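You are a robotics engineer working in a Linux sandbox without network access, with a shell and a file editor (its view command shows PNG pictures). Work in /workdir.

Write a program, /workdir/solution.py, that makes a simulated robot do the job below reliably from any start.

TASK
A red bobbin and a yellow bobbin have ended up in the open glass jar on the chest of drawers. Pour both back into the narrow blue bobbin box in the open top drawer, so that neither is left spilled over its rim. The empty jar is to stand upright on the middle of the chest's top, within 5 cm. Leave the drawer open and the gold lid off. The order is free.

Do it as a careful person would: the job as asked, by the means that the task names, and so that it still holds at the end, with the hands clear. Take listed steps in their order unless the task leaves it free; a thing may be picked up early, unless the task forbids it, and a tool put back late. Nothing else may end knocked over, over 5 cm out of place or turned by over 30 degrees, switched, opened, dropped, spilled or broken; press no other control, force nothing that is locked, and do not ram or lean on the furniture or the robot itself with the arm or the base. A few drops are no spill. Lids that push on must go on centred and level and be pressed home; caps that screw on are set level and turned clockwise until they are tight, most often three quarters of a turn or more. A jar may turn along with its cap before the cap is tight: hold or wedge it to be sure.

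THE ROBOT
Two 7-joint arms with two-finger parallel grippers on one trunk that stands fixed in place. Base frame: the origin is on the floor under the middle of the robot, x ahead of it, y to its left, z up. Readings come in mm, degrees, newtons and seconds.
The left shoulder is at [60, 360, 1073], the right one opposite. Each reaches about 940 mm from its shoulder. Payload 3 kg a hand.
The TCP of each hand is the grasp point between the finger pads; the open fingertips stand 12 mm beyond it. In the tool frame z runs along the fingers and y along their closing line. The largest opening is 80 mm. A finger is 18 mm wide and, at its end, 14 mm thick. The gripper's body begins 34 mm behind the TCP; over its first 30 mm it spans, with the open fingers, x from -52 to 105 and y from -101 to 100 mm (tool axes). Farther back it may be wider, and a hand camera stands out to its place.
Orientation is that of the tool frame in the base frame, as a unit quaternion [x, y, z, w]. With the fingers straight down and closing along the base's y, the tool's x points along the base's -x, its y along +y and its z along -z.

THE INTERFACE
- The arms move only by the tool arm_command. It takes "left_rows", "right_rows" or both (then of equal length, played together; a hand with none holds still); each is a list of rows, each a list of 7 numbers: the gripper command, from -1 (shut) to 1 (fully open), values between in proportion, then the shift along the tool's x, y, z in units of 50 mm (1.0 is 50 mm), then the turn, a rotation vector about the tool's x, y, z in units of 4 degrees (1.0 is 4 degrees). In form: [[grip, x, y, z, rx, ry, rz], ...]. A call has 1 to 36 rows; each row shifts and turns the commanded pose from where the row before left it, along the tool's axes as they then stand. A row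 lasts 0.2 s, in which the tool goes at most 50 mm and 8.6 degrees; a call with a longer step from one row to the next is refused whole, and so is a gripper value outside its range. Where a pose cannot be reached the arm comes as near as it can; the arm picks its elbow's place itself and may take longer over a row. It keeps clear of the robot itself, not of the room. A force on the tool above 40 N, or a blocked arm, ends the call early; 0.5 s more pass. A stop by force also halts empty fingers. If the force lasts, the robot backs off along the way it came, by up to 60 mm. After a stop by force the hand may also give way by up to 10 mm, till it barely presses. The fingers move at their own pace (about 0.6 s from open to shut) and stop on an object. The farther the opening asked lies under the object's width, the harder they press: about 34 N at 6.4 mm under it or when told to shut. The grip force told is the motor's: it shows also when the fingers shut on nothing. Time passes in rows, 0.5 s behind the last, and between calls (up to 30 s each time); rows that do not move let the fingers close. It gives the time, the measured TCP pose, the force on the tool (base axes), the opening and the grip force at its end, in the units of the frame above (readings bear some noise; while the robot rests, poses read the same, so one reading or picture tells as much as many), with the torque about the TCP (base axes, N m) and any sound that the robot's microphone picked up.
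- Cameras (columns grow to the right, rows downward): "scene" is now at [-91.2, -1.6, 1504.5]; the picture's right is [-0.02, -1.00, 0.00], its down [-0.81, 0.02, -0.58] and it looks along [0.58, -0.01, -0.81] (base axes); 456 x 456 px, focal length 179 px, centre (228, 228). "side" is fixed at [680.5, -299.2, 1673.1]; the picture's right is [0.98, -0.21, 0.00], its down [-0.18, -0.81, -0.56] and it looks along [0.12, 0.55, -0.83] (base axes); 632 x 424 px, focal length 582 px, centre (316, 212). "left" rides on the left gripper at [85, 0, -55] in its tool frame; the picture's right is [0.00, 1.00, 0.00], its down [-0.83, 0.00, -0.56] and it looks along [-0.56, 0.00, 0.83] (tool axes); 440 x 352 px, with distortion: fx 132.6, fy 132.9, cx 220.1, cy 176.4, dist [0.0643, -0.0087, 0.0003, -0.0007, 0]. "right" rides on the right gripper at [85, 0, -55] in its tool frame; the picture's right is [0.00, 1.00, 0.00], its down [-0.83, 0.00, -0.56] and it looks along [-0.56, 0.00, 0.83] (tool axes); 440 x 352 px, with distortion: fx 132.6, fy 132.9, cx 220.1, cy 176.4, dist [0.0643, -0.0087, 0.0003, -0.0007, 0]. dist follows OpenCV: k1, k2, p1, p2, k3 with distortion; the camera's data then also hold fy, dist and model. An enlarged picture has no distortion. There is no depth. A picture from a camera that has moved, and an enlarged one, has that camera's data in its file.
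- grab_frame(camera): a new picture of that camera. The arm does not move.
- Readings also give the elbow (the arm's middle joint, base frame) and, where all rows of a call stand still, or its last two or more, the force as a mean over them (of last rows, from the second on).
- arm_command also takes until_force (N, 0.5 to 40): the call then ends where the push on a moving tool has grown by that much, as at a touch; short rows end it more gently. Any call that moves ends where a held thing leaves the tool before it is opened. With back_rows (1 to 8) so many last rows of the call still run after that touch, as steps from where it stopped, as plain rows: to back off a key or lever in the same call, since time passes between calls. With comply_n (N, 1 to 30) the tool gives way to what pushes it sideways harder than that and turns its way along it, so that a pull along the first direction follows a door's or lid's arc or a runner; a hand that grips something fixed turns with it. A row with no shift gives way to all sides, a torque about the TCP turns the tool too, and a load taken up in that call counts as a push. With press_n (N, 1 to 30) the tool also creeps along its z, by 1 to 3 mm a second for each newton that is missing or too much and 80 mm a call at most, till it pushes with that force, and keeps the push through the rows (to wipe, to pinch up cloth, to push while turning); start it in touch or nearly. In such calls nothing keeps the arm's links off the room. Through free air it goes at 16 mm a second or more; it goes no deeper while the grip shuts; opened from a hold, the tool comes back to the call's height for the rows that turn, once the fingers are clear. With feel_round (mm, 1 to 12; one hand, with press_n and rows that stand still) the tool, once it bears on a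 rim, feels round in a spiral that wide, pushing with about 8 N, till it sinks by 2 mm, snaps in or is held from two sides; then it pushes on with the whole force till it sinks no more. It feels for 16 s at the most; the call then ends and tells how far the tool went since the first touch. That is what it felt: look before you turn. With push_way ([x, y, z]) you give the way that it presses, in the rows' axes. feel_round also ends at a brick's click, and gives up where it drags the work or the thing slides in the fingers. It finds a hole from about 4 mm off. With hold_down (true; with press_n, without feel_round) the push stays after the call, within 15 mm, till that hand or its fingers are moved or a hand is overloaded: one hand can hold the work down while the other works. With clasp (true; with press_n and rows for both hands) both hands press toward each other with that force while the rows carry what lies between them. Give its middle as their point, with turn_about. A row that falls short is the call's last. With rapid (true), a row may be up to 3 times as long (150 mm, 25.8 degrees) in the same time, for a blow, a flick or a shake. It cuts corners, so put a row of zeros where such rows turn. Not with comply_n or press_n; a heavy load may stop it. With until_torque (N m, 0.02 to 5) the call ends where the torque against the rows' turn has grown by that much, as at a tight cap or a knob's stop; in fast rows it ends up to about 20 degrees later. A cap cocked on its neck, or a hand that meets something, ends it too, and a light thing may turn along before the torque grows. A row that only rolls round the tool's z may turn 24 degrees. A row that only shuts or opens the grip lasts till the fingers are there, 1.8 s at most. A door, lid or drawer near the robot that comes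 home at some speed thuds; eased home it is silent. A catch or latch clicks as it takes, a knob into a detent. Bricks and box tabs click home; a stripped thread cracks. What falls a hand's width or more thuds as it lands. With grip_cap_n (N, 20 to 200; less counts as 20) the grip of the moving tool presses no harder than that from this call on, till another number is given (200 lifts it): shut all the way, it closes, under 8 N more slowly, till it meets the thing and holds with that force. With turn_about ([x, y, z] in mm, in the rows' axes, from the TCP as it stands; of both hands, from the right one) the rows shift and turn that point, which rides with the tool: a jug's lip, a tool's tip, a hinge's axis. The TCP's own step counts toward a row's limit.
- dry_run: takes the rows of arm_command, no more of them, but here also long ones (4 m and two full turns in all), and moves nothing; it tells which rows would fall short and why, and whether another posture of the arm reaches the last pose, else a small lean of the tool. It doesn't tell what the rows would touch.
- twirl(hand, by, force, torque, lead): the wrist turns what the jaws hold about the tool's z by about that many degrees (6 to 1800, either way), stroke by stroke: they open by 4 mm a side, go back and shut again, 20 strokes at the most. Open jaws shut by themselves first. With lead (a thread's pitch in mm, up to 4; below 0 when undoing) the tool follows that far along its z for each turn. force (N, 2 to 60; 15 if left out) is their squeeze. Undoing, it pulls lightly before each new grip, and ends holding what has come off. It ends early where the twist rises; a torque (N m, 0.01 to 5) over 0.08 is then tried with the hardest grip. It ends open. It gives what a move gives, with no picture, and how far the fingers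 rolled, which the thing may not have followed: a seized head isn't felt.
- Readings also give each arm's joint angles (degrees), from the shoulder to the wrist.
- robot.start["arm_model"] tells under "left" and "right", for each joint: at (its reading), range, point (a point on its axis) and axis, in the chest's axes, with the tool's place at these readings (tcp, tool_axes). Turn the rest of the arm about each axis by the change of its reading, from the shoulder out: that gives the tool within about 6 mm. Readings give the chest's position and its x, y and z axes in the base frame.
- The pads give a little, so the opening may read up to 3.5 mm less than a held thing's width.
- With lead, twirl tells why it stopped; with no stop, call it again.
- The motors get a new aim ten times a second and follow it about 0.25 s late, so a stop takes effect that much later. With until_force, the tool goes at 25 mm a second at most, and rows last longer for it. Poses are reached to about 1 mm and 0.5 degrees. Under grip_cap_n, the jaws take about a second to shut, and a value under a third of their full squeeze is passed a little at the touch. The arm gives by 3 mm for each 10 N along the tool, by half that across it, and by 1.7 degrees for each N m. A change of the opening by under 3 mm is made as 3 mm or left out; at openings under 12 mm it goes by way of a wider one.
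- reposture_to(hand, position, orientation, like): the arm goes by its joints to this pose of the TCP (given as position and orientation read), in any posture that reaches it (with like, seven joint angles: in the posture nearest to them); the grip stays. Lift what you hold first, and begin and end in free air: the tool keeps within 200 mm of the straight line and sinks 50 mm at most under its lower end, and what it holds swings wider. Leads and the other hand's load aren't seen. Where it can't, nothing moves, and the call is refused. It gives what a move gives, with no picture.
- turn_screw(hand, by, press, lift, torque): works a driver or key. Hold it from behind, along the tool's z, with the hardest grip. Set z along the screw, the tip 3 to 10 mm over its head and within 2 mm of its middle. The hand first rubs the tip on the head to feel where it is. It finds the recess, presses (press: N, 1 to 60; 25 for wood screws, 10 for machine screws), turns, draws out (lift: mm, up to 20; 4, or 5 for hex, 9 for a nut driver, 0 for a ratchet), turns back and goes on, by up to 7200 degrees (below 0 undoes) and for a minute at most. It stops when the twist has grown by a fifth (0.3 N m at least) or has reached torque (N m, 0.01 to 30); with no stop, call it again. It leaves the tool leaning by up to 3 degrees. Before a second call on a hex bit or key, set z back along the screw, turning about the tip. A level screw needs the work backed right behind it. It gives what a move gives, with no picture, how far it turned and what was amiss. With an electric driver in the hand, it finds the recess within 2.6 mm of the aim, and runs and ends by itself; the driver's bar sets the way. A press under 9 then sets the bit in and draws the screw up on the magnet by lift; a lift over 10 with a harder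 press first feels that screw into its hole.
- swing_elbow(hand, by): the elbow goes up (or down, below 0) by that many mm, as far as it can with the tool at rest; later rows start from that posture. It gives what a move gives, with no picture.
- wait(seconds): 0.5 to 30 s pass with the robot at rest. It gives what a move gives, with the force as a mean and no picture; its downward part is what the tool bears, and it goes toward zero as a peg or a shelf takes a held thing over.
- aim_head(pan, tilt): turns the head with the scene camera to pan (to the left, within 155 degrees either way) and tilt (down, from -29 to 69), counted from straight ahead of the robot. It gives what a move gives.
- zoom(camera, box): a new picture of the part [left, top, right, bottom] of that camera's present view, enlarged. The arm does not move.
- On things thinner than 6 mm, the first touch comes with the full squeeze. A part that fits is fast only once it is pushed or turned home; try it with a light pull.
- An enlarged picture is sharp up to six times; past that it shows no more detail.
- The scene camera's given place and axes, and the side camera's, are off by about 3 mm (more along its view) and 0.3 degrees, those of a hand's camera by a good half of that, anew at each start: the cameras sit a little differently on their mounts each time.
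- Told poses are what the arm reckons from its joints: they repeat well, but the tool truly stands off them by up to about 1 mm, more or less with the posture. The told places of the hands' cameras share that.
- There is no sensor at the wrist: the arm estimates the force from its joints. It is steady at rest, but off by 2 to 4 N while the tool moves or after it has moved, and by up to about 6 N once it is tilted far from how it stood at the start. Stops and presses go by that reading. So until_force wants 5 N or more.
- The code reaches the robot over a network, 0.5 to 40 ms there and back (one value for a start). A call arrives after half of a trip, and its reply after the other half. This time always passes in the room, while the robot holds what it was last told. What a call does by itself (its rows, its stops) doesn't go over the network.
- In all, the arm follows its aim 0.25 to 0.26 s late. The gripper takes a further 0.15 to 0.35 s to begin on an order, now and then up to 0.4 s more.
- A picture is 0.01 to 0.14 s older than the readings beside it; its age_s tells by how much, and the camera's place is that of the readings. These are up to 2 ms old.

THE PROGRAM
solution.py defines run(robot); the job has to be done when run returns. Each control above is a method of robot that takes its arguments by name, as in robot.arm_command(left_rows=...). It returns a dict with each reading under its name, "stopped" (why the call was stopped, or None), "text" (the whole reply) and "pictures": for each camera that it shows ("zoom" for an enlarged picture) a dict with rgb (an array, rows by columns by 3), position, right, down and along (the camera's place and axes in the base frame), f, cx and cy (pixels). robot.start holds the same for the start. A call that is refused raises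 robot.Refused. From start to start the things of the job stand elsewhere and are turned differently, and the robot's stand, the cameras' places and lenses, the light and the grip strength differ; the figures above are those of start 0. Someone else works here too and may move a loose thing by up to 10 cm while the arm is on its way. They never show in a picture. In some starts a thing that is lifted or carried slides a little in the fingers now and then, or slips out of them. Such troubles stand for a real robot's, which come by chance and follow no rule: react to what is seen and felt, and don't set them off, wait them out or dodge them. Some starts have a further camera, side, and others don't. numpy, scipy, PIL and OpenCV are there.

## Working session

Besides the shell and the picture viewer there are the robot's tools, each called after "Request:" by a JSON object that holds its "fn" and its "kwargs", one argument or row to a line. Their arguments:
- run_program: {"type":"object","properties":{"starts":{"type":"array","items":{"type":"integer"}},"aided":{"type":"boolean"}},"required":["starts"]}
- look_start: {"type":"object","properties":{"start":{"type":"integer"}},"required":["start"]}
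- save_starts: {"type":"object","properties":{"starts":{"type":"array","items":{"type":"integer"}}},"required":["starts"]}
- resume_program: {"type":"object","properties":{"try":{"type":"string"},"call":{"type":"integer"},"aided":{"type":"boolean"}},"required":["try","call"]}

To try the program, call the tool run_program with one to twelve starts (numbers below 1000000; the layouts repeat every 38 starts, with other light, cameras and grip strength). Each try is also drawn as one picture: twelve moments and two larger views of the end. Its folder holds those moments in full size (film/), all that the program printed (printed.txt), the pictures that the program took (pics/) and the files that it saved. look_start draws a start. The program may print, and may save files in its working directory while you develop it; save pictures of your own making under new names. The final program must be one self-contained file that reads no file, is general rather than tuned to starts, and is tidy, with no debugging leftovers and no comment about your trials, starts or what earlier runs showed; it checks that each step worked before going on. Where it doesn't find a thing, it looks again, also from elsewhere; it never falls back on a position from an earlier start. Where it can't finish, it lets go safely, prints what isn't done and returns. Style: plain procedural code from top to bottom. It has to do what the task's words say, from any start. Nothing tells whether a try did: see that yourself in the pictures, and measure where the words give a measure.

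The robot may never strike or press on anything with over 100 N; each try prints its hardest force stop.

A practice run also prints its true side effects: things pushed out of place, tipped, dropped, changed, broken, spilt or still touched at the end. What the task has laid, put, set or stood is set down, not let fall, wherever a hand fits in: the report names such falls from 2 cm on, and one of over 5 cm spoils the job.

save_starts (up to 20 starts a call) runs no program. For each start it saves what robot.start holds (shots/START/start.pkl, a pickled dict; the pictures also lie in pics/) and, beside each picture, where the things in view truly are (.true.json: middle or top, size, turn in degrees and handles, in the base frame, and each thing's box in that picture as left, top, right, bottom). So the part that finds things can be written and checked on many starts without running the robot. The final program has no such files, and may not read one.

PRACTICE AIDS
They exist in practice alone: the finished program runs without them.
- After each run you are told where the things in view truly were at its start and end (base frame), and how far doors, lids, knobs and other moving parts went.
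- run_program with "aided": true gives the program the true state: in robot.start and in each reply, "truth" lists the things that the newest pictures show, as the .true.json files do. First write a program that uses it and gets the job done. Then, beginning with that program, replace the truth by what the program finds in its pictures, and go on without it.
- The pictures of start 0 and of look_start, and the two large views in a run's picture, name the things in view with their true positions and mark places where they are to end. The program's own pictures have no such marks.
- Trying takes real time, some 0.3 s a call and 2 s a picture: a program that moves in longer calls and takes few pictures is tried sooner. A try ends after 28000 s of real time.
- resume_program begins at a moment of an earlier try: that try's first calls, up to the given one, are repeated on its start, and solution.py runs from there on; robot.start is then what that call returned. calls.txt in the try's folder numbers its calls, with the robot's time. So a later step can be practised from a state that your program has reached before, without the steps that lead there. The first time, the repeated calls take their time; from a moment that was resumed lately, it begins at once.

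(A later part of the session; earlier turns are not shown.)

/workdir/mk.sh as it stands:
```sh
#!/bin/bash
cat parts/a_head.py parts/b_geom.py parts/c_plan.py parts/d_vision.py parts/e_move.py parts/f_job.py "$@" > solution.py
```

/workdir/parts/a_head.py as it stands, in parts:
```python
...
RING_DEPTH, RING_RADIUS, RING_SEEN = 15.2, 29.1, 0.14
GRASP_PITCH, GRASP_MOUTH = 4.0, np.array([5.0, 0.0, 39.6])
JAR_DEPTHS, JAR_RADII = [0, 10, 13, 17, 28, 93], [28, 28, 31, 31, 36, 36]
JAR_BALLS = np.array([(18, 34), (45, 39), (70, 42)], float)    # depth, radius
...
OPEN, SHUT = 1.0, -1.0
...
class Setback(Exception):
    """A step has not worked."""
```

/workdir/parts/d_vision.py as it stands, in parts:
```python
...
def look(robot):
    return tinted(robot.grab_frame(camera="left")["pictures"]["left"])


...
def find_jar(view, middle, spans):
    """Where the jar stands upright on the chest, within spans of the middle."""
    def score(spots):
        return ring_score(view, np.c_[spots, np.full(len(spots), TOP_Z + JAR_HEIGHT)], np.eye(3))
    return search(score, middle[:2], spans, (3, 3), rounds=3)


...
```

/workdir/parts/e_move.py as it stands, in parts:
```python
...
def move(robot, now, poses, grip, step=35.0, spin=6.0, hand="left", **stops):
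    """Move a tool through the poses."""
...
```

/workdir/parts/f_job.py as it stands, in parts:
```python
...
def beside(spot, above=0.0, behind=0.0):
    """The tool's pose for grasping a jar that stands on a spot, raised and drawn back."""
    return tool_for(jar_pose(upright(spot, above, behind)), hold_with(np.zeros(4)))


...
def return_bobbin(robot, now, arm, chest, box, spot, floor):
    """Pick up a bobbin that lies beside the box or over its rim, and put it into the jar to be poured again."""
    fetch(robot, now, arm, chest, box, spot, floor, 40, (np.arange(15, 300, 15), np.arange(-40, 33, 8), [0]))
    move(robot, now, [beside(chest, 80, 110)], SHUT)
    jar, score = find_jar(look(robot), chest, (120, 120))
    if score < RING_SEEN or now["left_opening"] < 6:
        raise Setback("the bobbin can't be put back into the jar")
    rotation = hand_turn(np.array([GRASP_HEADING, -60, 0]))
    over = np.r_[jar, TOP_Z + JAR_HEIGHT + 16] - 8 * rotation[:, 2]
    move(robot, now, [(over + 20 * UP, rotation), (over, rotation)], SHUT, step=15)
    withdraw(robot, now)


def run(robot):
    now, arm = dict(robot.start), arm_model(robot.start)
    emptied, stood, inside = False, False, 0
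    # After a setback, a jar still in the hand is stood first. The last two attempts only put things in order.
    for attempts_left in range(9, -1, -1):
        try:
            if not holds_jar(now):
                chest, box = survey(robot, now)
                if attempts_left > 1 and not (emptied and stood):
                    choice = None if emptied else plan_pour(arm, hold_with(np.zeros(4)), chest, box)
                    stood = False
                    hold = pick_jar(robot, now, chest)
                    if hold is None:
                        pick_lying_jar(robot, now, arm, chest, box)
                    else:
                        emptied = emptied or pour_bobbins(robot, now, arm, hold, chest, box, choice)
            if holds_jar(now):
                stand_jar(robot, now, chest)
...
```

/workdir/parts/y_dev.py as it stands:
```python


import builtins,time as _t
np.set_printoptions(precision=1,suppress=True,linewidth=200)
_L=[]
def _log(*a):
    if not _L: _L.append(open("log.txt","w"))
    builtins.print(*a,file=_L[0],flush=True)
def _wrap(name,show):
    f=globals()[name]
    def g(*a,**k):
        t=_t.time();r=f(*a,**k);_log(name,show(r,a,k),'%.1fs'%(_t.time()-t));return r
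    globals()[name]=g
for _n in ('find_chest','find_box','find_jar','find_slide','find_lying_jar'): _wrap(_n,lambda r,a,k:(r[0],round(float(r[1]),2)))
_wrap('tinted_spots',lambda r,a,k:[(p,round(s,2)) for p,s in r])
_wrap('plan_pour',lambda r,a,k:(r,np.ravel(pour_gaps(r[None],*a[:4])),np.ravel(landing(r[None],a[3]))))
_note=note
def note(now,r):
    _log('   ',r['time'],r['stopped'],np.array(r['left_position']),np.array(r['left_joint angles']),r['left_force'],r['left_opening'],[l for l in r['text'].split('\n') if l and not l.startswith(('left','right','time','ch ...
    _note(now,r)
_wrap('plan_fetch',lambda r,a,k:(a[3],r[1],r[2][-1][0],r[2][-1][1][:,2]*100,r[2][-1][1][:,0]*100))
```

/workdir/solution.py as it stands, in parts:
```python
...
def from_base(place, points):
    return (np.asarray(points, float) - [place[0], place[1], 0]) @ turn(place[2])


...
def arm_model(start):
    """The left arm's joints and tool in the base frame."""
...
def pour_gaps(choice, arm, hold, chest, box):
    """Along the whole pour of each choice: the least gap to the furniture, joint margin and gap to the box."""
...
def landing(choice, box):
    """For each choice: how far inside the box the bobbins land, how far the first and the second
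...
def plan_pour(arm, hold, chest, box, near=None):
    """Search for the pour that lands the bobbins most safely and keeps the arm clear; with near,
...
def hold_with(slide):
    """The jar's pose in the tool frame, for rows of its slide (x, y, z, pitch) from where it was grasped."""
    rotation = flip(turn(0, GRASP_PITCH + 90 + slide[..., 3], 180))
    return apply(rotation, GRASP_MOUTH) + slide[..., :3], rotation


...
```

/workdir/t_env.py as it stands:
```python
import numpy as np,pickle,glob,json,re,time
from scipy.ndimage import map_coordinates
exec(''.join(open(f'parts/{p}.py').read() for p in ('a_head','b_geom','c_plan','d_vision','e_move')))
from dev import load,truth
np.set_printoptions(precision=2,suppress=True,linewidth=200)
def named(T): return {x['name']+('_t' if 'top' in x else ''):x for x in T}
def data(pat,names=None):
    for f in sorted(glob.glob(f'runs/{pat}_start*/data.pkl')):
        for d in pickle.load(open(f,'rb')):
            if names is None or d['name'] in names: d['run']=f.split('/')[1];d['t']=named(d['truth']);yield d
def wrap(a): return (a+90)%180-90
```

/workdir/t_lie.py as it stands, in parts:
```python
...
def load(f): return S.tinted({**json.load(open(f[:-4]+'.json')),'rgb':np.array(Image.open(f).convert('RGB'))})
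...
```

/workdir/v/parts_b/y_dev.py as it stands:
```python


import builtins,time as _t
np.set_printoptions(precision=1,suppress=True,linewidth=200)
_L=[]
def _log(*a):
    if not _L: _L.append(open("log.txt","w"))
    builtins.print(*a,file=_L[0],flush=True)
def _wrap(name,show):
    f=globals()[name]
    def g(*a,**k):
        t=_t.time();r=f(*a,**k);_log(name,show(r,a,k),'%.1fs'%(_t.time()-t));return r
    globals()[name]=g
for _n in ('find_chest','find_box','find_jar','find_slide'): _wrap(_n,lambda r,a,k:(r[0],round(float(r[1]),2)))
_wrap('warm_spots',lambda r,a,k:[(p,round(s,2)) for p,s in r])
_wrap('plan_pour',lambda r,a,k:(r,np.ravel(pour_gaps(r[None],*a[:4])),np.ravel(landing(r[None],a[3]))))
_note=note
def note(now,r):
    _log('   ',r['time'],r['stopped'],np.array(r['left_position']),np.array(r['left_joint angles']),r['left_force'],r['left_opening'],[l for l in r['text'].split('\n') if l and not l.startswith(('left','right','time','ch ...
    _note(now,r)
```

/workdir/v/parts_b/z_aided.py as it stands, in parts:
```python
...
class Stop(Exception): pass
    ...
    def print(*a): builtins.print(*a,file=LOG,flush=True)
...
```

```bash
cd /workdir && python3 - <<'EOF'
def sub(f,a,b):
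    s=open(f).read(); assert s.count(a)==1,(f,a,s.count(a)); open(f,'w').write(s.replace(a,b))
sub('parts/f_job.py','''    move(robot, now, [beside(chest, 80, 110)], SHUT)
    jar, score = find_jar(look(robot), chest, (120, 120))
    if score < RING_SEEN or now["left_opening"] < 6:
        raise Setback("the bobbin can't be put back into the jar")
''','''    if now["left_opening"] < 6:
        raise Setback("no bobbin is in the fingers")
    move(robot, now, [beside(chest, 80, 110)], SHUT)
    jar, score = find_jar(look(robot), chest, (120, 120))
    if score < RING_SEEN:
        raise Setback("the jar isn't where it was")
''')
EOF
./mk.sh; cat t_plan.py; cat t_grasp2.py; cat t_bind.py; nproc
```

```text
import os;os.environ['OPENBLAS_NUM_THREADS']='1'
from t_grasp import *
import time
exec(open('parts/c_plan.py').read())
POP,IT,SEED,STRAT=10,70,0,'randtobest1bin';DEBUG=True
def setup(s):
    t=truth(s);return np.r_[t['cloth chest top_t']['top'][:2],0],np.r_[t['bobbin box']['centre'][:2],t['bobbin box']['yaw']]
if __name__=='__main__':
  hold=hold_for(float(sys.argv[1]))
  for s in [int(x) for x in sys.argv[2:]]:
    ch,box=setup(s)
    t0=time.time()
    x=plan_pour(arm,hold,ch,box)
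    print(s,'box',from_base(ch,np.r_[box[:2],0])[:2]+[210,0],box[2]%180,x[:-1],round(x[-1],2),np.ravel(pour_margins(x[None],arm,hold,ch,box)),'%.0fs'%(time.time()-t0),flush=True)
from t_grasp import *
exec(open('parts/c_plan.py').read())
T=[truth(s) for s in range(38)]
rng=np.random.default_rng(0)
hold=hold_for(4)
def ev(beta,seed,hh,hx,via):
    res=[];qs=[]
    for t in T:
        ch=np.r_[t['cloth chest top_t']['top'][:2],0];J=np.r_[t['button jar']['centre'][:2],943];box=np.r_[t['bobbin box']['centre'][:2],t['bobbin box']['yaw']]
        d=turn(beta)[:,0]
        S0=np.r_[J+28*d,beta,0,0];S1=S0+[0,0,40,0,0,0];G=np.r_[ch[:2]+28*d[:2],943,beta,0,0]
        hover=np.r_[to_base(ch,[hx,30,930]),hh,75,0];S2=np.r_[(hover[:2]+S1[:2])/2,1000,*via,0]
        pre=S0-np.r_[90*d,0,0,0]
        q=arm_follow(arm,np.array([seed],float),tool_for(jar_pose(pre),hold),15);m=[];q0=q
        for k,st in enumerate(blend([pre,S0,S1,S2,hover,S2,G+[0,0,40,0,0,0],G,G-np.r_[90*d,0,0,0]],[3,1,6,6,6,8,1,3])):
            Tl=tool_for(jar_pose(st),hold);q=arm_follow(arm,q,Tl)
            g=arm_gaps(arm,q,Tl,(hold[0]+[120,0,0],hold[1]),ch,box);m.append((g[0][0],g[2][0],q[0,5]))
            if k==15: qs.append(np.r_[q0[0],q[0]])
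        res.append(np.min(m,0))
    return np.min(res,0),np.mean(qs,0),np.std(qs,0).max()

for beta in (25,40,55):
  for seed in ([60,40,-30,122,-90,60,-30],[75,50,-50,122,-80,45,-30],[80,65,-65,122,-60,35,-40],[80,80,-80,122,-30,35,-70]):
    print(beta,seed,*ev(beta,seed,70,-300,(60,30)))
from t_env import *
import sys
for s,x in ((19,[163,-9,0,-6,16,-36,16,661,2,35,66,.5]),(14,[93,-2,9,22,-13,42,-14,653,5,35,8,.6]),(0,[62,-40,-63,-5,14,-19,3,655,2,22,12,.8]),(26,[65,-39,-60,42,-12,11,5,654,2,19,16,.8])):
    st=pickle.load(open(f'shots/{s}/start.pkl','rb'));arm=arm_model(st);t=truth(s);hold=hold_with(np.zeros(4))
    chest=np.r_[t['cloth chest top_t']['top'][:2],0];box=np.r_[t['bobbin box']['centre'][:2],t['bobbin box']['yaw']]
    c=np.array([x],float);way_in,pour=pour_states(c,chest,box)
    carried=np.vstack([HAND_BALLS,FINGER_BALLS])
    j=station_posture(arm,tool_for(jar_pose(way_in[0]),hold),c[:,0],c[:,-1]);print(s,from_base(chest,box))
    for state in blend(way_in+pour,[3,6,1,2,1,1,2,1]):
        tool=tool_for(jar_pose(state),hold);j=arm_follow(arm,j,tool)
        (p,R),points,axes=arm_links(arm,j)
        balls=from_base(chest,np.concatenate([p[:,None]+carried[:,:3]@flip(R),points[:,4:5]+ARM_BALLS[:,:1]*axes[:,4:5]-ARM_BALLS[:,1:2]*axes[:,5:6],points[:,3:4]],1))[0]
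        G=np.array([block_gap(balls,b[:3],b[3:]) for b in FURNITURE])-np.r_[carried[:,3],ARM_BALLS[:,2],ELBOW_RADIUS]
        b,k=np.unravel_index(G.argmin(),G.shape)
        if G.min()<19: print('  tilt',state[0,4],'block',b,'ball',np.vstack([carried,np.c_[ARM_BALLS,0*ARM_BALLS[:,0]],[0,0,0,0]])[k],balls[k].round(),G.min().round())
2
```

```bash
cd /workdir && cat > t_all.py <<'EOF'
import os;os.environ['OPENBLAS_NUM_THREADS']='1'
import sys,pickle,glob,json,numpy as np
import solution as S
from multiprocessing import Pool
np.set_printoptions(precision=0,suppress=True,linewidth=200)
def truth(s):
    T={}
    for f in glob.glob(f'shots/{s}/pics/*.true.json')+glob.glob(f'shots/{s}/*.true.json'):
        d=json.load(open(f))
        for t in (d if isinstance(d,list) else d.get('things',d)):
            T[t['name']+('_t' if 'top' in t else '')]=t
    return T
def setup(s):
    t=truth(s);arm=S.arm_model(pickle.load(open(f'shots/{s}/start.pkl','rb')))
    return arm,np.r_[t['cloth chest top_t']['top'][:2],0],np.r_[t['bobbin box']['centre'][:2],t['bobbin box']['yaw']]
def one(a):
    s,slide=a
    arm,ch,box=setup(s);hold=S.hold_with(np.array(slide,float))
    try: x=S.plan_pour(arm,hold,ch,box)
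    except S.Setback: return f'{s} {slide} NO'
    return f'{s:2d} {slide} chest {ch[:2]} box {S.from_base(ch,box)[:2]} {box[2]%180:4.0f} z {x[7]-638:3.0f} +{x[8]:2.0f} +{x[9]:2.0f} h {x[:3]} gaps {np.ravel(S.pour_gaps(x[None],arm,hold,ch,box))} land {np.ravel(S.landing(x[None],box))}'
if __name__=='__main__':
    with Pool(2) as p:
        for o in p.imap(one,eval(sys.argv[1])): print(o,flush=True)
EOF
python3 t_all.py "[(s,(0,0,0,0)) for s in range(38)]"
```

```text
 0 (0, 0, 0, 0) chest [798. 270.] box [-230.   22.]   93 z  17 + 2 +22 h [ 62. -40. -63.] gaps [14. 11.  5.] land [17. 68. 58. 18.]
 1 (0, 0, 0, 0) chest [848. 270.] box [-296.   89.]   22 z  11 + 8 +11 h [170.  29.  29.] gaps [21. 22.  5.] land [21. 71. 71. 32.]
 2 (0, 0, 0, 0) chest [798. 270.] box [-295.  100.]   23 z  10 + 9 +27 h [174.  34.  33.] gaps [21. 27.  5.] land [20. 70. 77. 31.]
 3 (0, 0, 0, 0) chest [798. 270.] box [-298.   86.]  129 z   8 + 8 +15 h [108. -18. -17.] gaps [22. 26.  5.] land [21. 69. 87. 17.]
 4 (0, 0, 0, 0) chest [848. 270.] box [-291.   81.]   96 z   8 + 9 +18 h [118. -22. -10.] gaps [22. 21.  5.] land [21. 71. 83. 20.]
 5 (0, 0, 0, 0) chest [898. 270.] box [-353.  148.]  128 z  12 + 8 +35 h [96. -0. -0.] gaps [19. 33.  5.] land [19. 72. 74. 22.]
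 6 (0, 0, 0, 0) chest [848. 270.] box [-287.   17.]    7 z   8 + 9 + 9 h [165.   3.  22.] gaps [22. 20.  5.] land [21. 71. 88. 25.]
 7 (0, 0, 0, 0) chest [898. 270.] box [-289.   20.]  161 z   9 + 9 +18 h [161.   6.  23.] gaps [22. 26.  5.] land [22. 67. 82. 17.]
 8 (0, 0, 0, 0) chest [798. 270.] box [-296.  107.]  117 z   8 + 9 +16 h [100. -20. -19.] gaps [22. 24.  5.] land [21. 69. 86. 17.]
 9 (0, 0, 0, 0) chest [848. 270.] box [-313.   63.]   62 z   8 + 9 + 9 h [ 83. -21. -21.] gaps [27. 20.  5.] land [21. 71. 83. 22.]
10 (0, 0, 0, 0) chest [948. 270.] box [-232.   49.]    1 z  19 + 1 +20 h [ 58. -33. -69.] gaps [21. 18.  5.] land [17. 52. 52. 19.]
11 (0, 0, 0, 0) chest [798. 270.] box [-331.  103.]  116 z   8 + 8 +16 h [138.  16.  16.] gaps [21. 23.  5.] land [21. 70. 88. 18.]
12 (0, 0, 0, 0) chest [798. 320.] box [-335.  110.]   64 z   8 + 9 +25 h [87. -8. -8.] gaps [21. 23.  5.] land [20. 73. 77. 24.]
13 (0, 0, 0, 0) chest [848. 270.] box [-348.   39.]   60 z   8 + 8 +16 h [82.  8.  8.] gaps [22. 30.  5.] land [21. 69. 88. 18.]
14 (0, 0, 0, 0) chest [798. 270.] box [-328.  166.]  127 z  15 + 5 +35 h [93. -2.  9.] gaps [13. 23.  5.] land [17. 71. 73. 20.]
15 (0, 0, 0, 0) chest [798. 270.] box [-302.   90.]   91 z   8 + 9 +18 h [113. -14.  -9.] gaps [22. 26.  5.] land [21. 71. 80. 20.]
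16 (0, 0, 0, 0) chest [848. 270.] box [-307.   15.]   42 z   8 + 9 + 9 h [ 64. -22. -22.] gaps [28. 26.  5.] land [21. 71. 87. 23.]
17 (0, 0, 0, 0) chest [848. 320.] box [-330.   91.]   93 z   8 + 9 +16 h [ 76. -10. -10.] gaps [22. 29.  5.] land [21. 69. 88. 18.]
18 (0, 0, 0, 0) chest [848. 270.] box [-282.   80.]   82 z   8 + 9 + 9 h [103. -26. -21.] gaps [23. 20.  5.] land [21. 72. 84. 23.]
19 (0, 0, 0, 0) chest [848. 270.] box [-289.  161.]   29 z  23 + 2 +35 h [163.  -9.  -0.] gaps [12. 14. 12.] land [17. 60. 60. 30.]
20 (0, 0, 0, 0) chest [848. 270.] box [-222.   63.]  146 z  13 + 4 +10 h [ 91. -38. -38.] gaps [17. 13.  5.] land [17. 53. 53. 21.]
21 (0, 0, 0, 0) chest [848. 270.] box [-221.   65.]   52 z  14 + 4 +19 h [ 66. -39. -57.] gaps [19. 15.  5.] land [18. 98. 95. 13.]
22 (0, 0, 0, 0) chest [848. 270.] box [-320.   93.]   43 z   8 + 9 +19 h [ 65. -11. -11.] gaps [22. 16.  5.] land [21. 71. 83. 25.]
23 (0, 0, 0, 0) chest [898. 270.] box [-295.  135.]   87 z   8 + 9 +20 h [110. -18. -14.] gaps [22. 18.  5.] land [21. 74. 87. 22.]
24 (0, 0, 0, 0) chest [848. 270.] box [-288.  149.]   84 z   9 + 8 +26 h [109. -24. -17.] gaps [21. 26.  5.] land [20. 72. 83. 25.]
25 (0, 0, 0, 0) chest [848. 270.] box [-316.  119.]  157 z   9 + 8 +18 h [132.  -3.   5.] gaps [22. 32.  5.] land [21. 72. 74. 25.]
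26 (0, 0, 0, 0) chest [798. 320.] box [-222.   24.]   76 z  16 + 2 +19 h [ 65. -39. -60.] gaps [14. 11.  5.] land [17. 96. 65.  1.]
27 (0, 0, 0, 0) chest [898. 270.] box [-350.   96.]  154 z   8 + 9 +15 h [132.  12.  12.] gaps [22. 45.  5.] land [21. 72. 79. 24.]
28 (0, 0, 0, 0) chest [798. 320.] box [-355.  150.]   25 z  11 + 8 +35 h [56.  8. -3.] gaps [21. 15.  5.] land [21. 71. 72. 31.]
29 (0, 0, 0, 0) chest [798. 320.] box [-290.   33.]   15 z   8 + 9 +15 h [178.  38.  38.] gaps [22. 28.  5.] land [21. 71. 95. 23.]
30 (0, 0, 0, 0) chest [798. 270.] box [-294.   34.]   61 z   8 + 9 + 9 h [ 83. -20. -20.] gaps [26. 26.  5.] land [21. 71. 80. 21.]
31 (0, 0, 0, 0) chest [848. 270.] box [-296.   33.]  126 z   8 + 8 +15 h [105. -19. -19.] gaps [22. 21.  5.] land [21. 69. 87. 17.]
32 (0, 0, 0, 0) chest [848. 320.] box [-226.   62.]  177 z  13 + 5 + 3 h [123. -39.  -1.] gaps [16. 13.  5.] land [17. 53. 53. 22.]
33 (0, 0, 0, 0) chest [898. 270.] box [-256.   41.]   78 z   8 +10 +14 h [ 89. -36. -36.] gaps [23. 17.  5.] land [22. 71. 92. 20.]
34 (0, 0, 0, 0) chest [798. 320.] box [-344.   83.]  109 z   8 + 9 +16 h [129.  14.  14.] gaps [28. 25.  5.] land [22. 70. 88. 17.]
35 (0, 0, 0, 0) chest [848. 270.] box [-274.   59.]   70 z   8 + 9 +11 h [ 92. -28. -28.] gaps [22. 18.  5.] land [21. 71. 85. 21.]
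36 (0, 0, 0, 0) chest [898. 270.] box [-253.   94.]   59 z   9 + 9 +14 h [ 85. -38. -39.] gaps [21. 16.  5.] land [21. 72. 79. 24.]
37 (0, 0, 0, 0) chest [798. 270.] box [-257.   26.]  158 z  13 + 5 + 4 h [110. -27. -13.] gaps [22. 16.  5.] land [18. 57. 56. 24.]
```

```bash
cd /workdir && python3 t_all.py "[(s,(round(d*np.cos(np.radians(p+4))),0,-round(d*np.sin(np.radians(p+4))),p)) for s in (19,10,0,26,14) for d,p in ((-10,0),(0,-4),(6,8),(14,16),(22,26),(0,16))]"; sed -i 's/^from t_env import \*/from t_all import *\nfrom solution import */; s/t=truth(s);hold/t=truth(s);hold/' t_bind.py; python3 t_bind.py | head -40
```

```text
19 (-10, 0, 1, 0) chest [848. 270.] box [-289.  161.]   29 z  22 + 1 +35 h [223.  14.   1.] gaps [16.  5. 11.] land [20. 67. 94. 27.]
19 (0, 0, 0, -4) chest [848. 270.] box [-289.  161.]   29 z  19 + 0 +35 h [171.  -5.   5.] gaps [17. 15.  5.] land [19. 66. 66. 20.]
19 (6, 0, -1, 8) chest [848. 270.] box [-289.  161.]   29 z  30 + 2 +35 h [ 94. -29.  11.] gaps [10. 28. 16.] land [17. 48. 48. 21.]
19 (13, 0, -5, 16) chest [848. 270.] box [-289.  161.]   29 z  34 +11 +26 h [231. -24. -55.] gaps [ 9. 15. 11.] land [16. 41. 45.  4.]
19 (19, 0, -11, 26) chest [848. 270.] box [-289.  161.]   29 z  30 + 3 +27 h [259.  -8. -30.] gaps [12.  8.  4.] land [11. 56. 39.  5.]
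19 (0, 0, 0, 16) NO
10 (-10, 0, 1, 0) chest [948. 270.] box [-232.   49.]    1 z  15 + 3 +21 h [ 74. -32. -46.] gaps [21. 24.  5.] land [18. 46. 46. 18.]
10 (0, 0, 0, -4) chest [948. 270.] box [-232.   49.]    1 z  14 + 4 +21 h [ 55. -29. -70.] gaps [21. 18.  5.] land [17. 54. 54. 16.]
10 (6, 0, -1, 8) chest [948. 270.] box [-232.   49.]    1 z  13 + 5 +14 h [110. -35. -26.] gaps [21. 15.  5.] land [18. 46. 46. 26.]
10 (13, 0, -5, 16) chest [948. 270.] box [-232.   49.]    1 z  16 + 2 +17 h [128. -32.   6.] gaps [17. 14.  5.] land [18. 53. 48. 20.]
10 (19, 0, -11, 26) chest [948. 270.] box [-232.   49.]    1 z  28 + 0 +16 h [ 95. -32. -38.] gaps [21. 25.  4.] land [13. 44. 37. 27.]
10 (0, 0, 0, 16) chest [948. 270.] box [-232.   49.]    1 z  25 + 0 +24 h [132. -31.   9.] gaps [18. 15.  5.] land [18. 55. 55. 19.]
 0 (-10, 0, 1, 0) chest [798. 270.] box [-230.   22.]   93 z  21 + 1 +19 h [ 67. -41. -57.] gaps [12. 10.  5.] land [16. 69. 62. 20.]
 0 (0, 0, 0, -4) chest [798. 270.] box [-230.   22.]   93 z  13 + 6 +24 h [ 58. -39. -66.] gaps [15. 11.  5.] land [18. 69. 61. 18.]
 0 (6, 0, -1, 8) chest [798. 270.] box [-230.   22.]   93 z  21 + 0 +20 h [ 69. -42. -56.] gaps [15. 11.  5.] land [17. 64. 67. 13.]
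 0 (13, 0, -5, 16) chest [798. 270.] box [-230.   22.]   93 z  24 + 0 +17 h [ 77. -43. -49.] gaps [14. 11.  5.] land [16. 64. 54.  6.]
 0 (19, 0, -11, 26) chest [798. 270.] box [-230.   22.]   93 z  30 + 0 +17 h [ 82. -43. -50.] gaps [14. 13.  4.] land [13. 51. 37. 10.]
 0 (0, 0, 0, 16) chest [798. 270.] box [-230.   22.]   93 z  30 + 0 +23 h [ 85. -42. -37.] gaps [11.  9.  4.] land [14. 64. 61. 13.]
26 (-10, 0, 1, 0) chest [798. 320.] box [-222.   24.]   76 z  18 + 0 +20 h [ 75. -39. -51.] gaps [12. 10.  5.] land [15. 93. 69.  9.]
26 (0, 0, 0, -4) chest [798. 320.] box [-222.   24.]   76 z  14 + 4 +19 h [ 58. -39. -67.] gaps [15. 11.  5.] land [ 18. 100.  65.   0.]
26 (6, 0, -1, 8) chest [798. 320.] box [-222.   24.]   76 z  20 + 1 +20 h [ 74. -42. -55.] gaps [13. 10.  5.] land [16. 80. 55.  8.]
26 (13, 0, -5, 16) chest [798. 320.] box [-222.   24.]   76 z  26 + 0 +19 h [ 75. -45. -55.] gaps [12. 10.  5.] land [16. 65. 46.  9.]
26 (19, 0, -11, 26) chest [798. 320.] box [-222.   24.]   76 z  36 + 0 +16 h [ 80. -44. -51.] gaps [10. 12.  4.] land [13. 95. 39.  2.]
26 (0, 0, 0, 16) chest [798. 320.] box [-222.   24.]   76 z  32 + 0 +19 h [ 82. -43. -43.] gaps [12.  9.  4.] land [14. 93. 58.  0.]
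14 (-10, 0, 1, 0) chest [798. 270.] box [-328.  166.]  127 z   8 + 6 +32 h [290.   1.   2.] gaps [16. 14.  5.] land [19. 56. 84. 28.]
14 (0, 0, 0, -4) chest [798. 270.] box [-328.  166.]  127 z  12 + 8 +26 h [92. -4.  8.] gaps [15. 22.  5.] land [18. 69. 70. 29.]
14 (6, 0, -1, 8) chest [798. 270.] box [-328.  166.]  127 z  23 + 1 +28 h [272.  -9. -16.] gaps [13. 17.  5.] land [19. 56. 62. 44.]
14 (13, 0, -5, 16) chest [798. 270.] box [-328.  166.]  127 z  30 + 8 +21 h [257. -12. -32.] gaps [13.  8.  4.] land [17. 51. 46. 34.]
14 (19, 0, -11, 26) chest [798. 270.] box [-328.  166.]  127 z  37 + 5 +27 h [243. -24. -48.] gaps [14. 12.  4.] land [12. 48. 37.  7.]
14 (0, 0, 0, 16) chest [798. 270.] box [-328.  166.]  127 z  30 +19 +25 h [247. -17. -42.] gaps [13. 11.  4.] land [19. 47. 45. 19.]
19 [-289.  161. -151.]
  tilt 134.0 block 3 ball [  0.  72. -97.  31.] [-295.  250.  779.] 12.0
  tilt 144.0 block 3 ball [  0.  72. -97.  31.] [-311.  258.  799.] 12.0
14 [-328.  166.  -53.]
  tilt 93.5 block 0 ball [   0.   85. -122.   20.] [-248.  123.  837.] 18.0
  tilt 97.75 block 0 ball [   0.   85. -122.   20.] [-246.  135.  828.] 16.0
  tilt 102.0 block 0 ball [   0.   85. -122.   20.] [-245.  147.  819.] 16.0
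  tilt 110.0 block 0 ball [   0.   85. -122.   20.] [-241.  169.  811.] 15.0
  tilt 118.0 block 0 ball [   0.   85. -122.   20.] [-238.  189.  801.] 19.0
  tilt 134.0 block 0 ball [ 0. 80. 52.  0.] [-234.  202.  913.] 16.0
  tilt 144.0 block 0 ball [   0.   85. -122.   20.] [-215.  224.  795.] 13.0
0 [-230.   22.   93.]
  tilt 83.33333333333333 block 0 ball [  0.  88. -48.  15.] [-240.  -49.  853.] 15.0
  tilt 93.5 block 0 ball [  0.  88. -48.  15.] [-234.  -25.  804.] 19.0
  tilt 102.0 block 0 ball [  0.  72. -97.  31.] [-253.   21.  813.] 15.0
  tilt 110.0 block 0 ball [  0.  72. -97.  31.] [-251.   44.  809.] 14.0
  tilt 118.0 block 0 ball [  0.  72. -97.  31.] [-250.   66.  802.] 17.0
  tilt 126.0 block 0 ball [  0.  72. -97.  31.] [-244.   80.  793.] 18.0
26 [-222.   24. -104.]
  tilt 83.33333333333333 block 0 ball [  0.  88. -48.  15.] [-239.  -78.  852.] 14.0
  tilt 93.5 block 0 ball [  0.  88. -48.  15.] [-232.  -55.  802.] 19.0
  tilt 102.0 block 0 ball [  0.  72. -97.  31.] [-251.  -11.  812.] 13.0
  tilt 110.0 block 0 ball [  0.  72. -97.  31.] [-250.   12.  809.] 14.0
  tilt 118.0 block 0 ball [  0.  72. -97.  31.] [-249.   34.  802.] 16.0
  tilt 126.0 block 0 ball [  0.  72. -97.  31.] [-237.   68.  793.] 13.0
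  tilt 134.0 block 0 ball [   0.   85. -122.   20.] [-229.  122.  798.] 16.0
  tilt 144.0 block 0 ball [  0.  72. -97.  31.] [-227.  120.  783.] 17.0
```

```bash
cd /workdir && python3 - <<'EOF'
import glob,re,numpy as np
np.set_printoptions(precision=1,suppress=True)
A=[]
for f in sorted(glob.glob('runs/01[5-9]_*/log.txt')+glob.glob('runs/02[0-3]_*/log.txt')):
    v=[list(map(float,m.replace(' ','').split(','))) for m in re.findall(r'find_slide \(array\(\[([^\]]*)\]',open(f).read())]
    if len(v)>=5: A.append(v[:5])
A=np.array(A);print(A.shape);print(np.median(A,0));print(np.percentile(A,[10,90],axis=0))
EOF
python3 t_all.py "[(s,sl) for s in (19,10,26) for sl in ((-3,0,3,2),(0,0,3,0),(0,0,-4,0),(0,0,8,0),(0,0,16,0),(-4,0,0,-2))]"
```

```text
(35, 5, 4)
[[-0.4  0.   0.4  0.5]
 [-1.5 -0.2 -0.6  2. ]
 [-1.7  0.2 -0.6  1.5]
 [-1.3  0.4 -0.9  1.5]
 [-1.3  0.   0.   2. ]]
[[[-3.  -1.5 -0.9  0. ]
  [-4.9 -1.  -1.8 -0.5]
  [-5.2 -0.8 -1.5  0.5]
  [-5.4 -0.8 -1.8  0. ]
  [-8.  -1.1 -1.5 -0.5]]

 [[ 1.5  1.3  2.   1. ]
  [ 0.4  0.9  1.8  4. ]
  [ 0.4  1.3  1.5  7.5]
  [ 1.5  1.1  1.2 10.3]
  [ 1.9  1.   1.9 13.5]]]
19 (-3, 0, 3, 2) chest [848. 270.] box [-289.  161.]   29 z  20 + 1 +34 h [ 87. -36.   7.] gaps [11. 18.  8.] land [15. 52. 52. 43.]
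19 (0, 0, 3, 0) chest [848. 270.] box [-289.  161.]   29 z  24 + 0 +35 h [164. -10.   1.] gaps [13. 15. 11.] land [16. 62. 62. 22.]
19 (0, 0, -4, 0) chest [848. 270.] box [-289.  161.]   29 z  21 + 1 +34 h [ 70. -15. -20.] gaps [11. 16.  8.] land [17. 64. 64. 17.]
19 (0, 0, 8, 0) chest [848. 270.] box [-289.  161.]   29 z  24 + 0 +35 h [166. -12.   2.] gaps [13. 14. 11.] land [17. 62. 63. 22.]
19 (0, 0, 16, 0) chest [848. 270.] box [-289.  161.]   29 z  23 + 0 +35 h [164. -10.   1.] gaps [13. 14. 10.] land [17. 61. 61. 37.]
19 (-4, 0, 0, -2) chest [848. 270.] box [-289.  161.]   29 z  22 + 1 +35 h [166.  -7.   1.] gaps [13. 14.  9.] land [17. 62. 62. 35.]
10 (-3, 0, 3, 2) chest [948. 270.] box [-232.   49.]    1 z  13 + 4 +21 h [ 75. -40. -46.] gaps [21. 16.  5.] land [18. 46. 46. 20.]
10 (0, 0, 3, 0) chest [948. 270.] box [-232.   49.]    1 z  18 + 0 +21 h [ 58. -28. -70.] gaps [21. 18.  5.] land [17. 52. 52. 19.]
10 (0, 0, -4, 0) chest [948. 270.] box [-232.   49.]    1 z  14 + 4 +34 h [ 64. -41. -53.] gaps [21. 16.  5.] land [17. 50. 50. 17.]
10 (0, 0, 8, 0) chest [948. 270.] box [-232.   49.]    1 z  17 + 1 +22 h [ 60. -29. -70.] gaps [21. 18.  5.] land [17. 51. 51. 20.]
10 (0, 0, 16, 0) chest [948. 270.] box [-232.   49.]    1 z  13 + 4 +23 h [ 63. -29. -69.] gaps [21. 17.  5.] land [17. 50. 50. 20.]
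10 (-4, 0, 0, -2) chest [948. 270.] box [-232.   49.]    1 z  19 + 0 +21 h [ 57. -29. -69.] gaps [21. 20.  5.] land [17. 53. 53. 17.]
26 (-3, 0, 3, 2) chest [798. 320.] box [-222.   24.]   76 z  18 + 0 +18 h [ 76. -39. -54.] gaps [13.  9.  5.] land [15. 91. 95.  7.]
26 (0, 0, 3, 0) chest [798. 320.] box [-222.   24.]   76 z  15 + 2 +19 h [ 64. -40. -61.] gaps [15. 11.  5.] land [18. 97. 59.  1.]
26 (0, 0, -4, 0) chest [798. 320.] box [-222.   24.]   76 z  18 + 0 +17 h [ 66. -40. -62.] gaps [13. 10.  5.] land [17. 96. 59.  1.]
26 (0, 0, 8, 0) chest [798. 320.] box [-222.   24.]   76 z  13 + 5 +22 h [ 66. -41. -60.] gaps [14. 10.  5.] land [17. 71. 72. 14.]
26 (0, 0, 16, 0) chest [798. 320.] box [-222.   24.]   76 z  13 + 4 +16 h [ 69. -38. -59.] gaps [15. 12.  5.] land [17. 91. 93. 11.]
26 (-4, 0, 0, -2) chest [798. 320.] box [-222.   24.]   76 z  17 + 1 +24 h [ 62. -40. -62.] gaps [13. 10.  5.] land [17. 98. 58.  1.]
```

```bash
cd /workdir && python3 - <<'EOF'
def sub(f,a,b):
    s=open(f).read(); assert s.count(a)==1,(f,a,s.count(a)); open(f,'w').write(s.replace(a,b))
sub('parts/a_head.py','''JAR_DEPTHS, JAR_RADII''','''JAR_SAG = np.array([-1.5, 0.0, 0.0, 2.0])                      # its slide in the soft pads when it is tilted
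JAR_DEPTHS, JAR_RADII''')
sub('parts/f_job.py','plan_pour(arm, hold_with(np.zeros(4)), chest, box)','plan_pour(arm, hold_with(JAR_SAG), chest, box)')
EOF
./mk.sh; python3 t_all.py "[(s,(-1.5,0,0,2)) for s in range(38)]"; ./mk.sh parts/y_dev.py
```

```text
 0 (-1.5, 0, 0, 2) chest [798. 270.] box [-230.   22.]   93 z  19 + 0 +21 h [ 66. -40. -59.] gaps [14. 11.  5.] land [16. 68. 60. 17.]
 1 (-1.5, 0, 0, 2) chest [848. 270.] box [-296.   89.]   22 z  11 + 8 +28 h [170.  31.  31.] gaps [21. 33.  5.] land [20. 71. 71. 32.]
 2 (-1.5, 0, 0, 2) chest [798. 270.] box [-295.  100.]   23 z  12 + 8 +32 h [170.  29.  30.] gaps [21. 23.  5.] land [20. 70. 70. 32.]
 3 (-1.5, 0, 0, 2) chest [798. 270.] box [-298.   86.]  129 z   8 + 8 +15 h [108. -16. -15.] gaps [22. 24.  5.] land [21. 67. 83. 15.]
 4 (-1.5, 0, 0, 2) chest [848. 270.] box [-291.   81.]   96 z   8 + 9 +20 h [121. -23.  -6.] gaps [22. 21.  5.] land [20. 71. 71. 18.]
 5 (-1.5, 0, 0, 2) chest [898. 270.] box [-353.  148.]  128 z  18 + 1 +35 h [278. -15. -15.] gaps [18. 14.  5.] land [20. 70. 75. 27.]
 6 (-1.5, 0, 0, 2) chest [848. 270.] box [-287.   17.]    7 z   8 + 9 +15 h [165.  11.  25.] gaps [22. 21.  5.] land [21. 71. 83. 23.]
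 7 (-1.5, 0, 0, 2) chest [898. 270.] box [-289.   20.]  161 z  10 + 8 +18 h [157.   6.  21.] gaps [22. 30.  5.] land [20. 68. 78. 16.]
 8 (-1.5, 0, 0, 2) chest [798. 270.] box [-296.  107.]  117 z   8 + 9 +25 h [103. -20. -19.] gaps [22. 24.  5.] land [21. 66. 81. 15.]
 9 (-1.5, 0, 0, 2) chest [848. 270.] box [-313.   63.]   62 z   8 + 9 +14 h [ 84. -20. -20.] gaps [22. 30.  5.] land [21. 72. 81. 22.]
10 (-1.5, 0, 0, 2) chest [948. 270.] box [-232.   49.]    1 z  21 + 0 +20 h [ 62. -31. -66.] gaps [21. 21.  5.] land [17. 50. 50. 20.]
11 (-1.5, 0, 0, 2) chest [798. 270.] box [-331.  103.]  116 z   8 + 9 +23 h [115.  -2.  -2.] gaps [22. 25.  5.] land [22. 67. 82. 16.]
12 (-1.5, 0, 0, 2) chest [798. 320.] box [-335.  110.]   64 z   9 + 9 +34 h [91. -8. -8.] gaps [21. 21.  5.] land [21. 71. 70. 26.]
13 (-1.5, 0, 0, 2) chest [848. 270.] box [-348.   39.]   60 z   8 + 8 +17 h [79.  5.  5.] gaps [22. 24.  5.] land [21. 66. 81. 15.]
14 (-1.5, 0, 0, 2) chest [798. 270.] box [-328.  166.]  127 z   9 + 7 +31 h [287.  -7.  -0.] gaps [15. 15.  5.] land [20. 55. 79. 23.]
15 (-1.5, 0, 0, 2) chest [798. 270.] box [-302.   90.]   91 z   9 + 8 +21 h [116. -21.  -6.] gaps [22. 18.  5.] land [20. 72. 71. 24.]
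16 (-1.5, 0, 0, 2) chest [848. 270.] box [-307.   15.]   42 z   8 + 9 +15 h [ 64. -23. -23.] gaps [24. 20.  5.] land [21. 72. 85. 20.]
17 (-1.5, 0, 0, 2) chest [848. 320.] box [-330.   91.]   93 z   9 + 9 +24 h [96. -4. -5.] gaps [22. 30.  5.] land [21. 68. 81. 16.]
18 (-1.5, 0, 0, 2) chest [848. 270.] box [-282.   80.]   82 z   8 + 9 +14 h [103. -25. -21.] gaps [22. 26.  5.] land [21. 72. 83. 21.]
19 (-1.5, 0, 0, 2) chest [848. 270.] box [-289.  161.]   29 z  21 + 1 +34 h [ 89. -30.   7.] gaps [11. 20.  8.] land [17. 51. 50. 26.]
20 (-1.5, 0, 0, 2) chest [848. 270.] box [-222.   63.]  146 z  13 + 4 +14 h [ 91. -38. -38.] gaps [18. 13.  5.] land [17. 53. 53. 22.]
21 (-1.5, 0, 0, 2) chest [848. 270.] box [-221.   65.]   52 z  16 + 2 +17 h [ 71. -40. -51.] gaps [18. 14.  5.] land [18. 79. 97. 14.]
22 (-1.5, 0, 0, 2) chest [848. 270.] box [-320.   93.]   43 z   8 + 9 +31 h [ 67. -14. -12.] gaps [22. 16.  5.] land [21. 74. 75. 23.]
23 (-1.5, 0, 0, 2) chest [898. 270.] box [-295.  135.]   87 z   8 + 8 +32 h [110. -19. -13.] gaps [22. 27.  5.] land [21. 72. 78. 25.]
24 (-1.5, 0, 0, 2) chest [848. 270.] box [-288.  149.]   84 z   9 + 8 +35 h [109. -22. -17.] gaps [19. 18.  5.] land [20. 72. 84. 28.]
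25 (-1.5, 0, 0, 2) chest [848. 270.] box [-316.  119.]  157 z  11 + 8 +27 h [127.  -0.   2.] gaps [21. 32.  5.] land [21. 71. 66. 30.]
26 (-1.5, 0, 0, 2) chest [798. 320.] box [-222.   24.]   76 z  17 + 0 +18 h [ 68. -40. -56.] gaps [13. 11.  5.] land [17. 96. 69.  0.]
27 (-1.5, 0, 0, 2) chest [898. 270.] box [-350.   96.]  154 z   9 + 9 +20 h [128.  10.   9.] gaps [21. 37.  5.] land [21. 72. 72. 24.]
28 (-1.5, 0, 0, 2) chest [798. 320.] box [-355.  150.]   25 z  14 + 6 +35 h [58. 10. -1.] gaps [18. 15.  5.] land [19. 72. 72. 30.]
29 (-1.5, 0, 0, 2) chest [798. 320.] box [-290.   33.]   15 z   8 + 9 +17 h [173.  33.  33.] gaps [22. 19.  5.] land [21. 72. 85. 24.]
30 (-1.5, 0, 0, 2) chest [798. 270.] box [-294.   34.]   61 z   8 + 9 +15 h [ 83. -24. -24.] gaps [24. 19.  5.] land [21. 72. 87. 24.]
31 (-1.5, 0, 0, 2) chest [848. 270.] box [-296.   33.]  126 z   8 + 8 +15 h [106. -18. -17.] gaps [22. 24.  5.] land [21. 66. 83. 16.]
32 (-1.5, 0, 0, 2) chest [848. 320.] box [-226.   62.]  177 z  13 + 4 + 6 h [126. -38.   3.] gaps [16. 12.  5.] land [18. 54. 54. 19.]
33 (-1.5, 0, 0, 2) chest [898. 270.] box [-256.   41.]   78 z   8 +10 +17 h [ 96. -37. -31.] gaps [23. 16.  5.] land [21. 72. 95. 22.]
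34 (-1.5, 0, 0, 2) chest [798. 320.] box [-344.   83.]  109 z   8 +10 +17 h [108.  -1.  -1.] gaps [23. 22.  5.] land [23. 68. 81. 15.]
35 (-1.5, 0, 0, 2) chest [848. 270.] box [-274.   59.]   70 z   8 + 9 +16 h [ 92. -28. -27.] gaps [22. 22.  5.] land [21. 71. 84. 20.]
36 (-1.5, 0, 0, 2) chest [898. 270.] box [-253.   94.]   59 z  11 + 8 +17 h [ 88. -38. -39.] gaps [22. 18.  5.] land [21. 71. 75. 20.]
37 (-1.5, 0, 0, 2) chest [798. 270.] box [-257.   26.]  158 z  13 + 5 + 7 h [110. -27.  -9.] gaps [23. 17.  5.] land [18. 57. 57. 26.]
```

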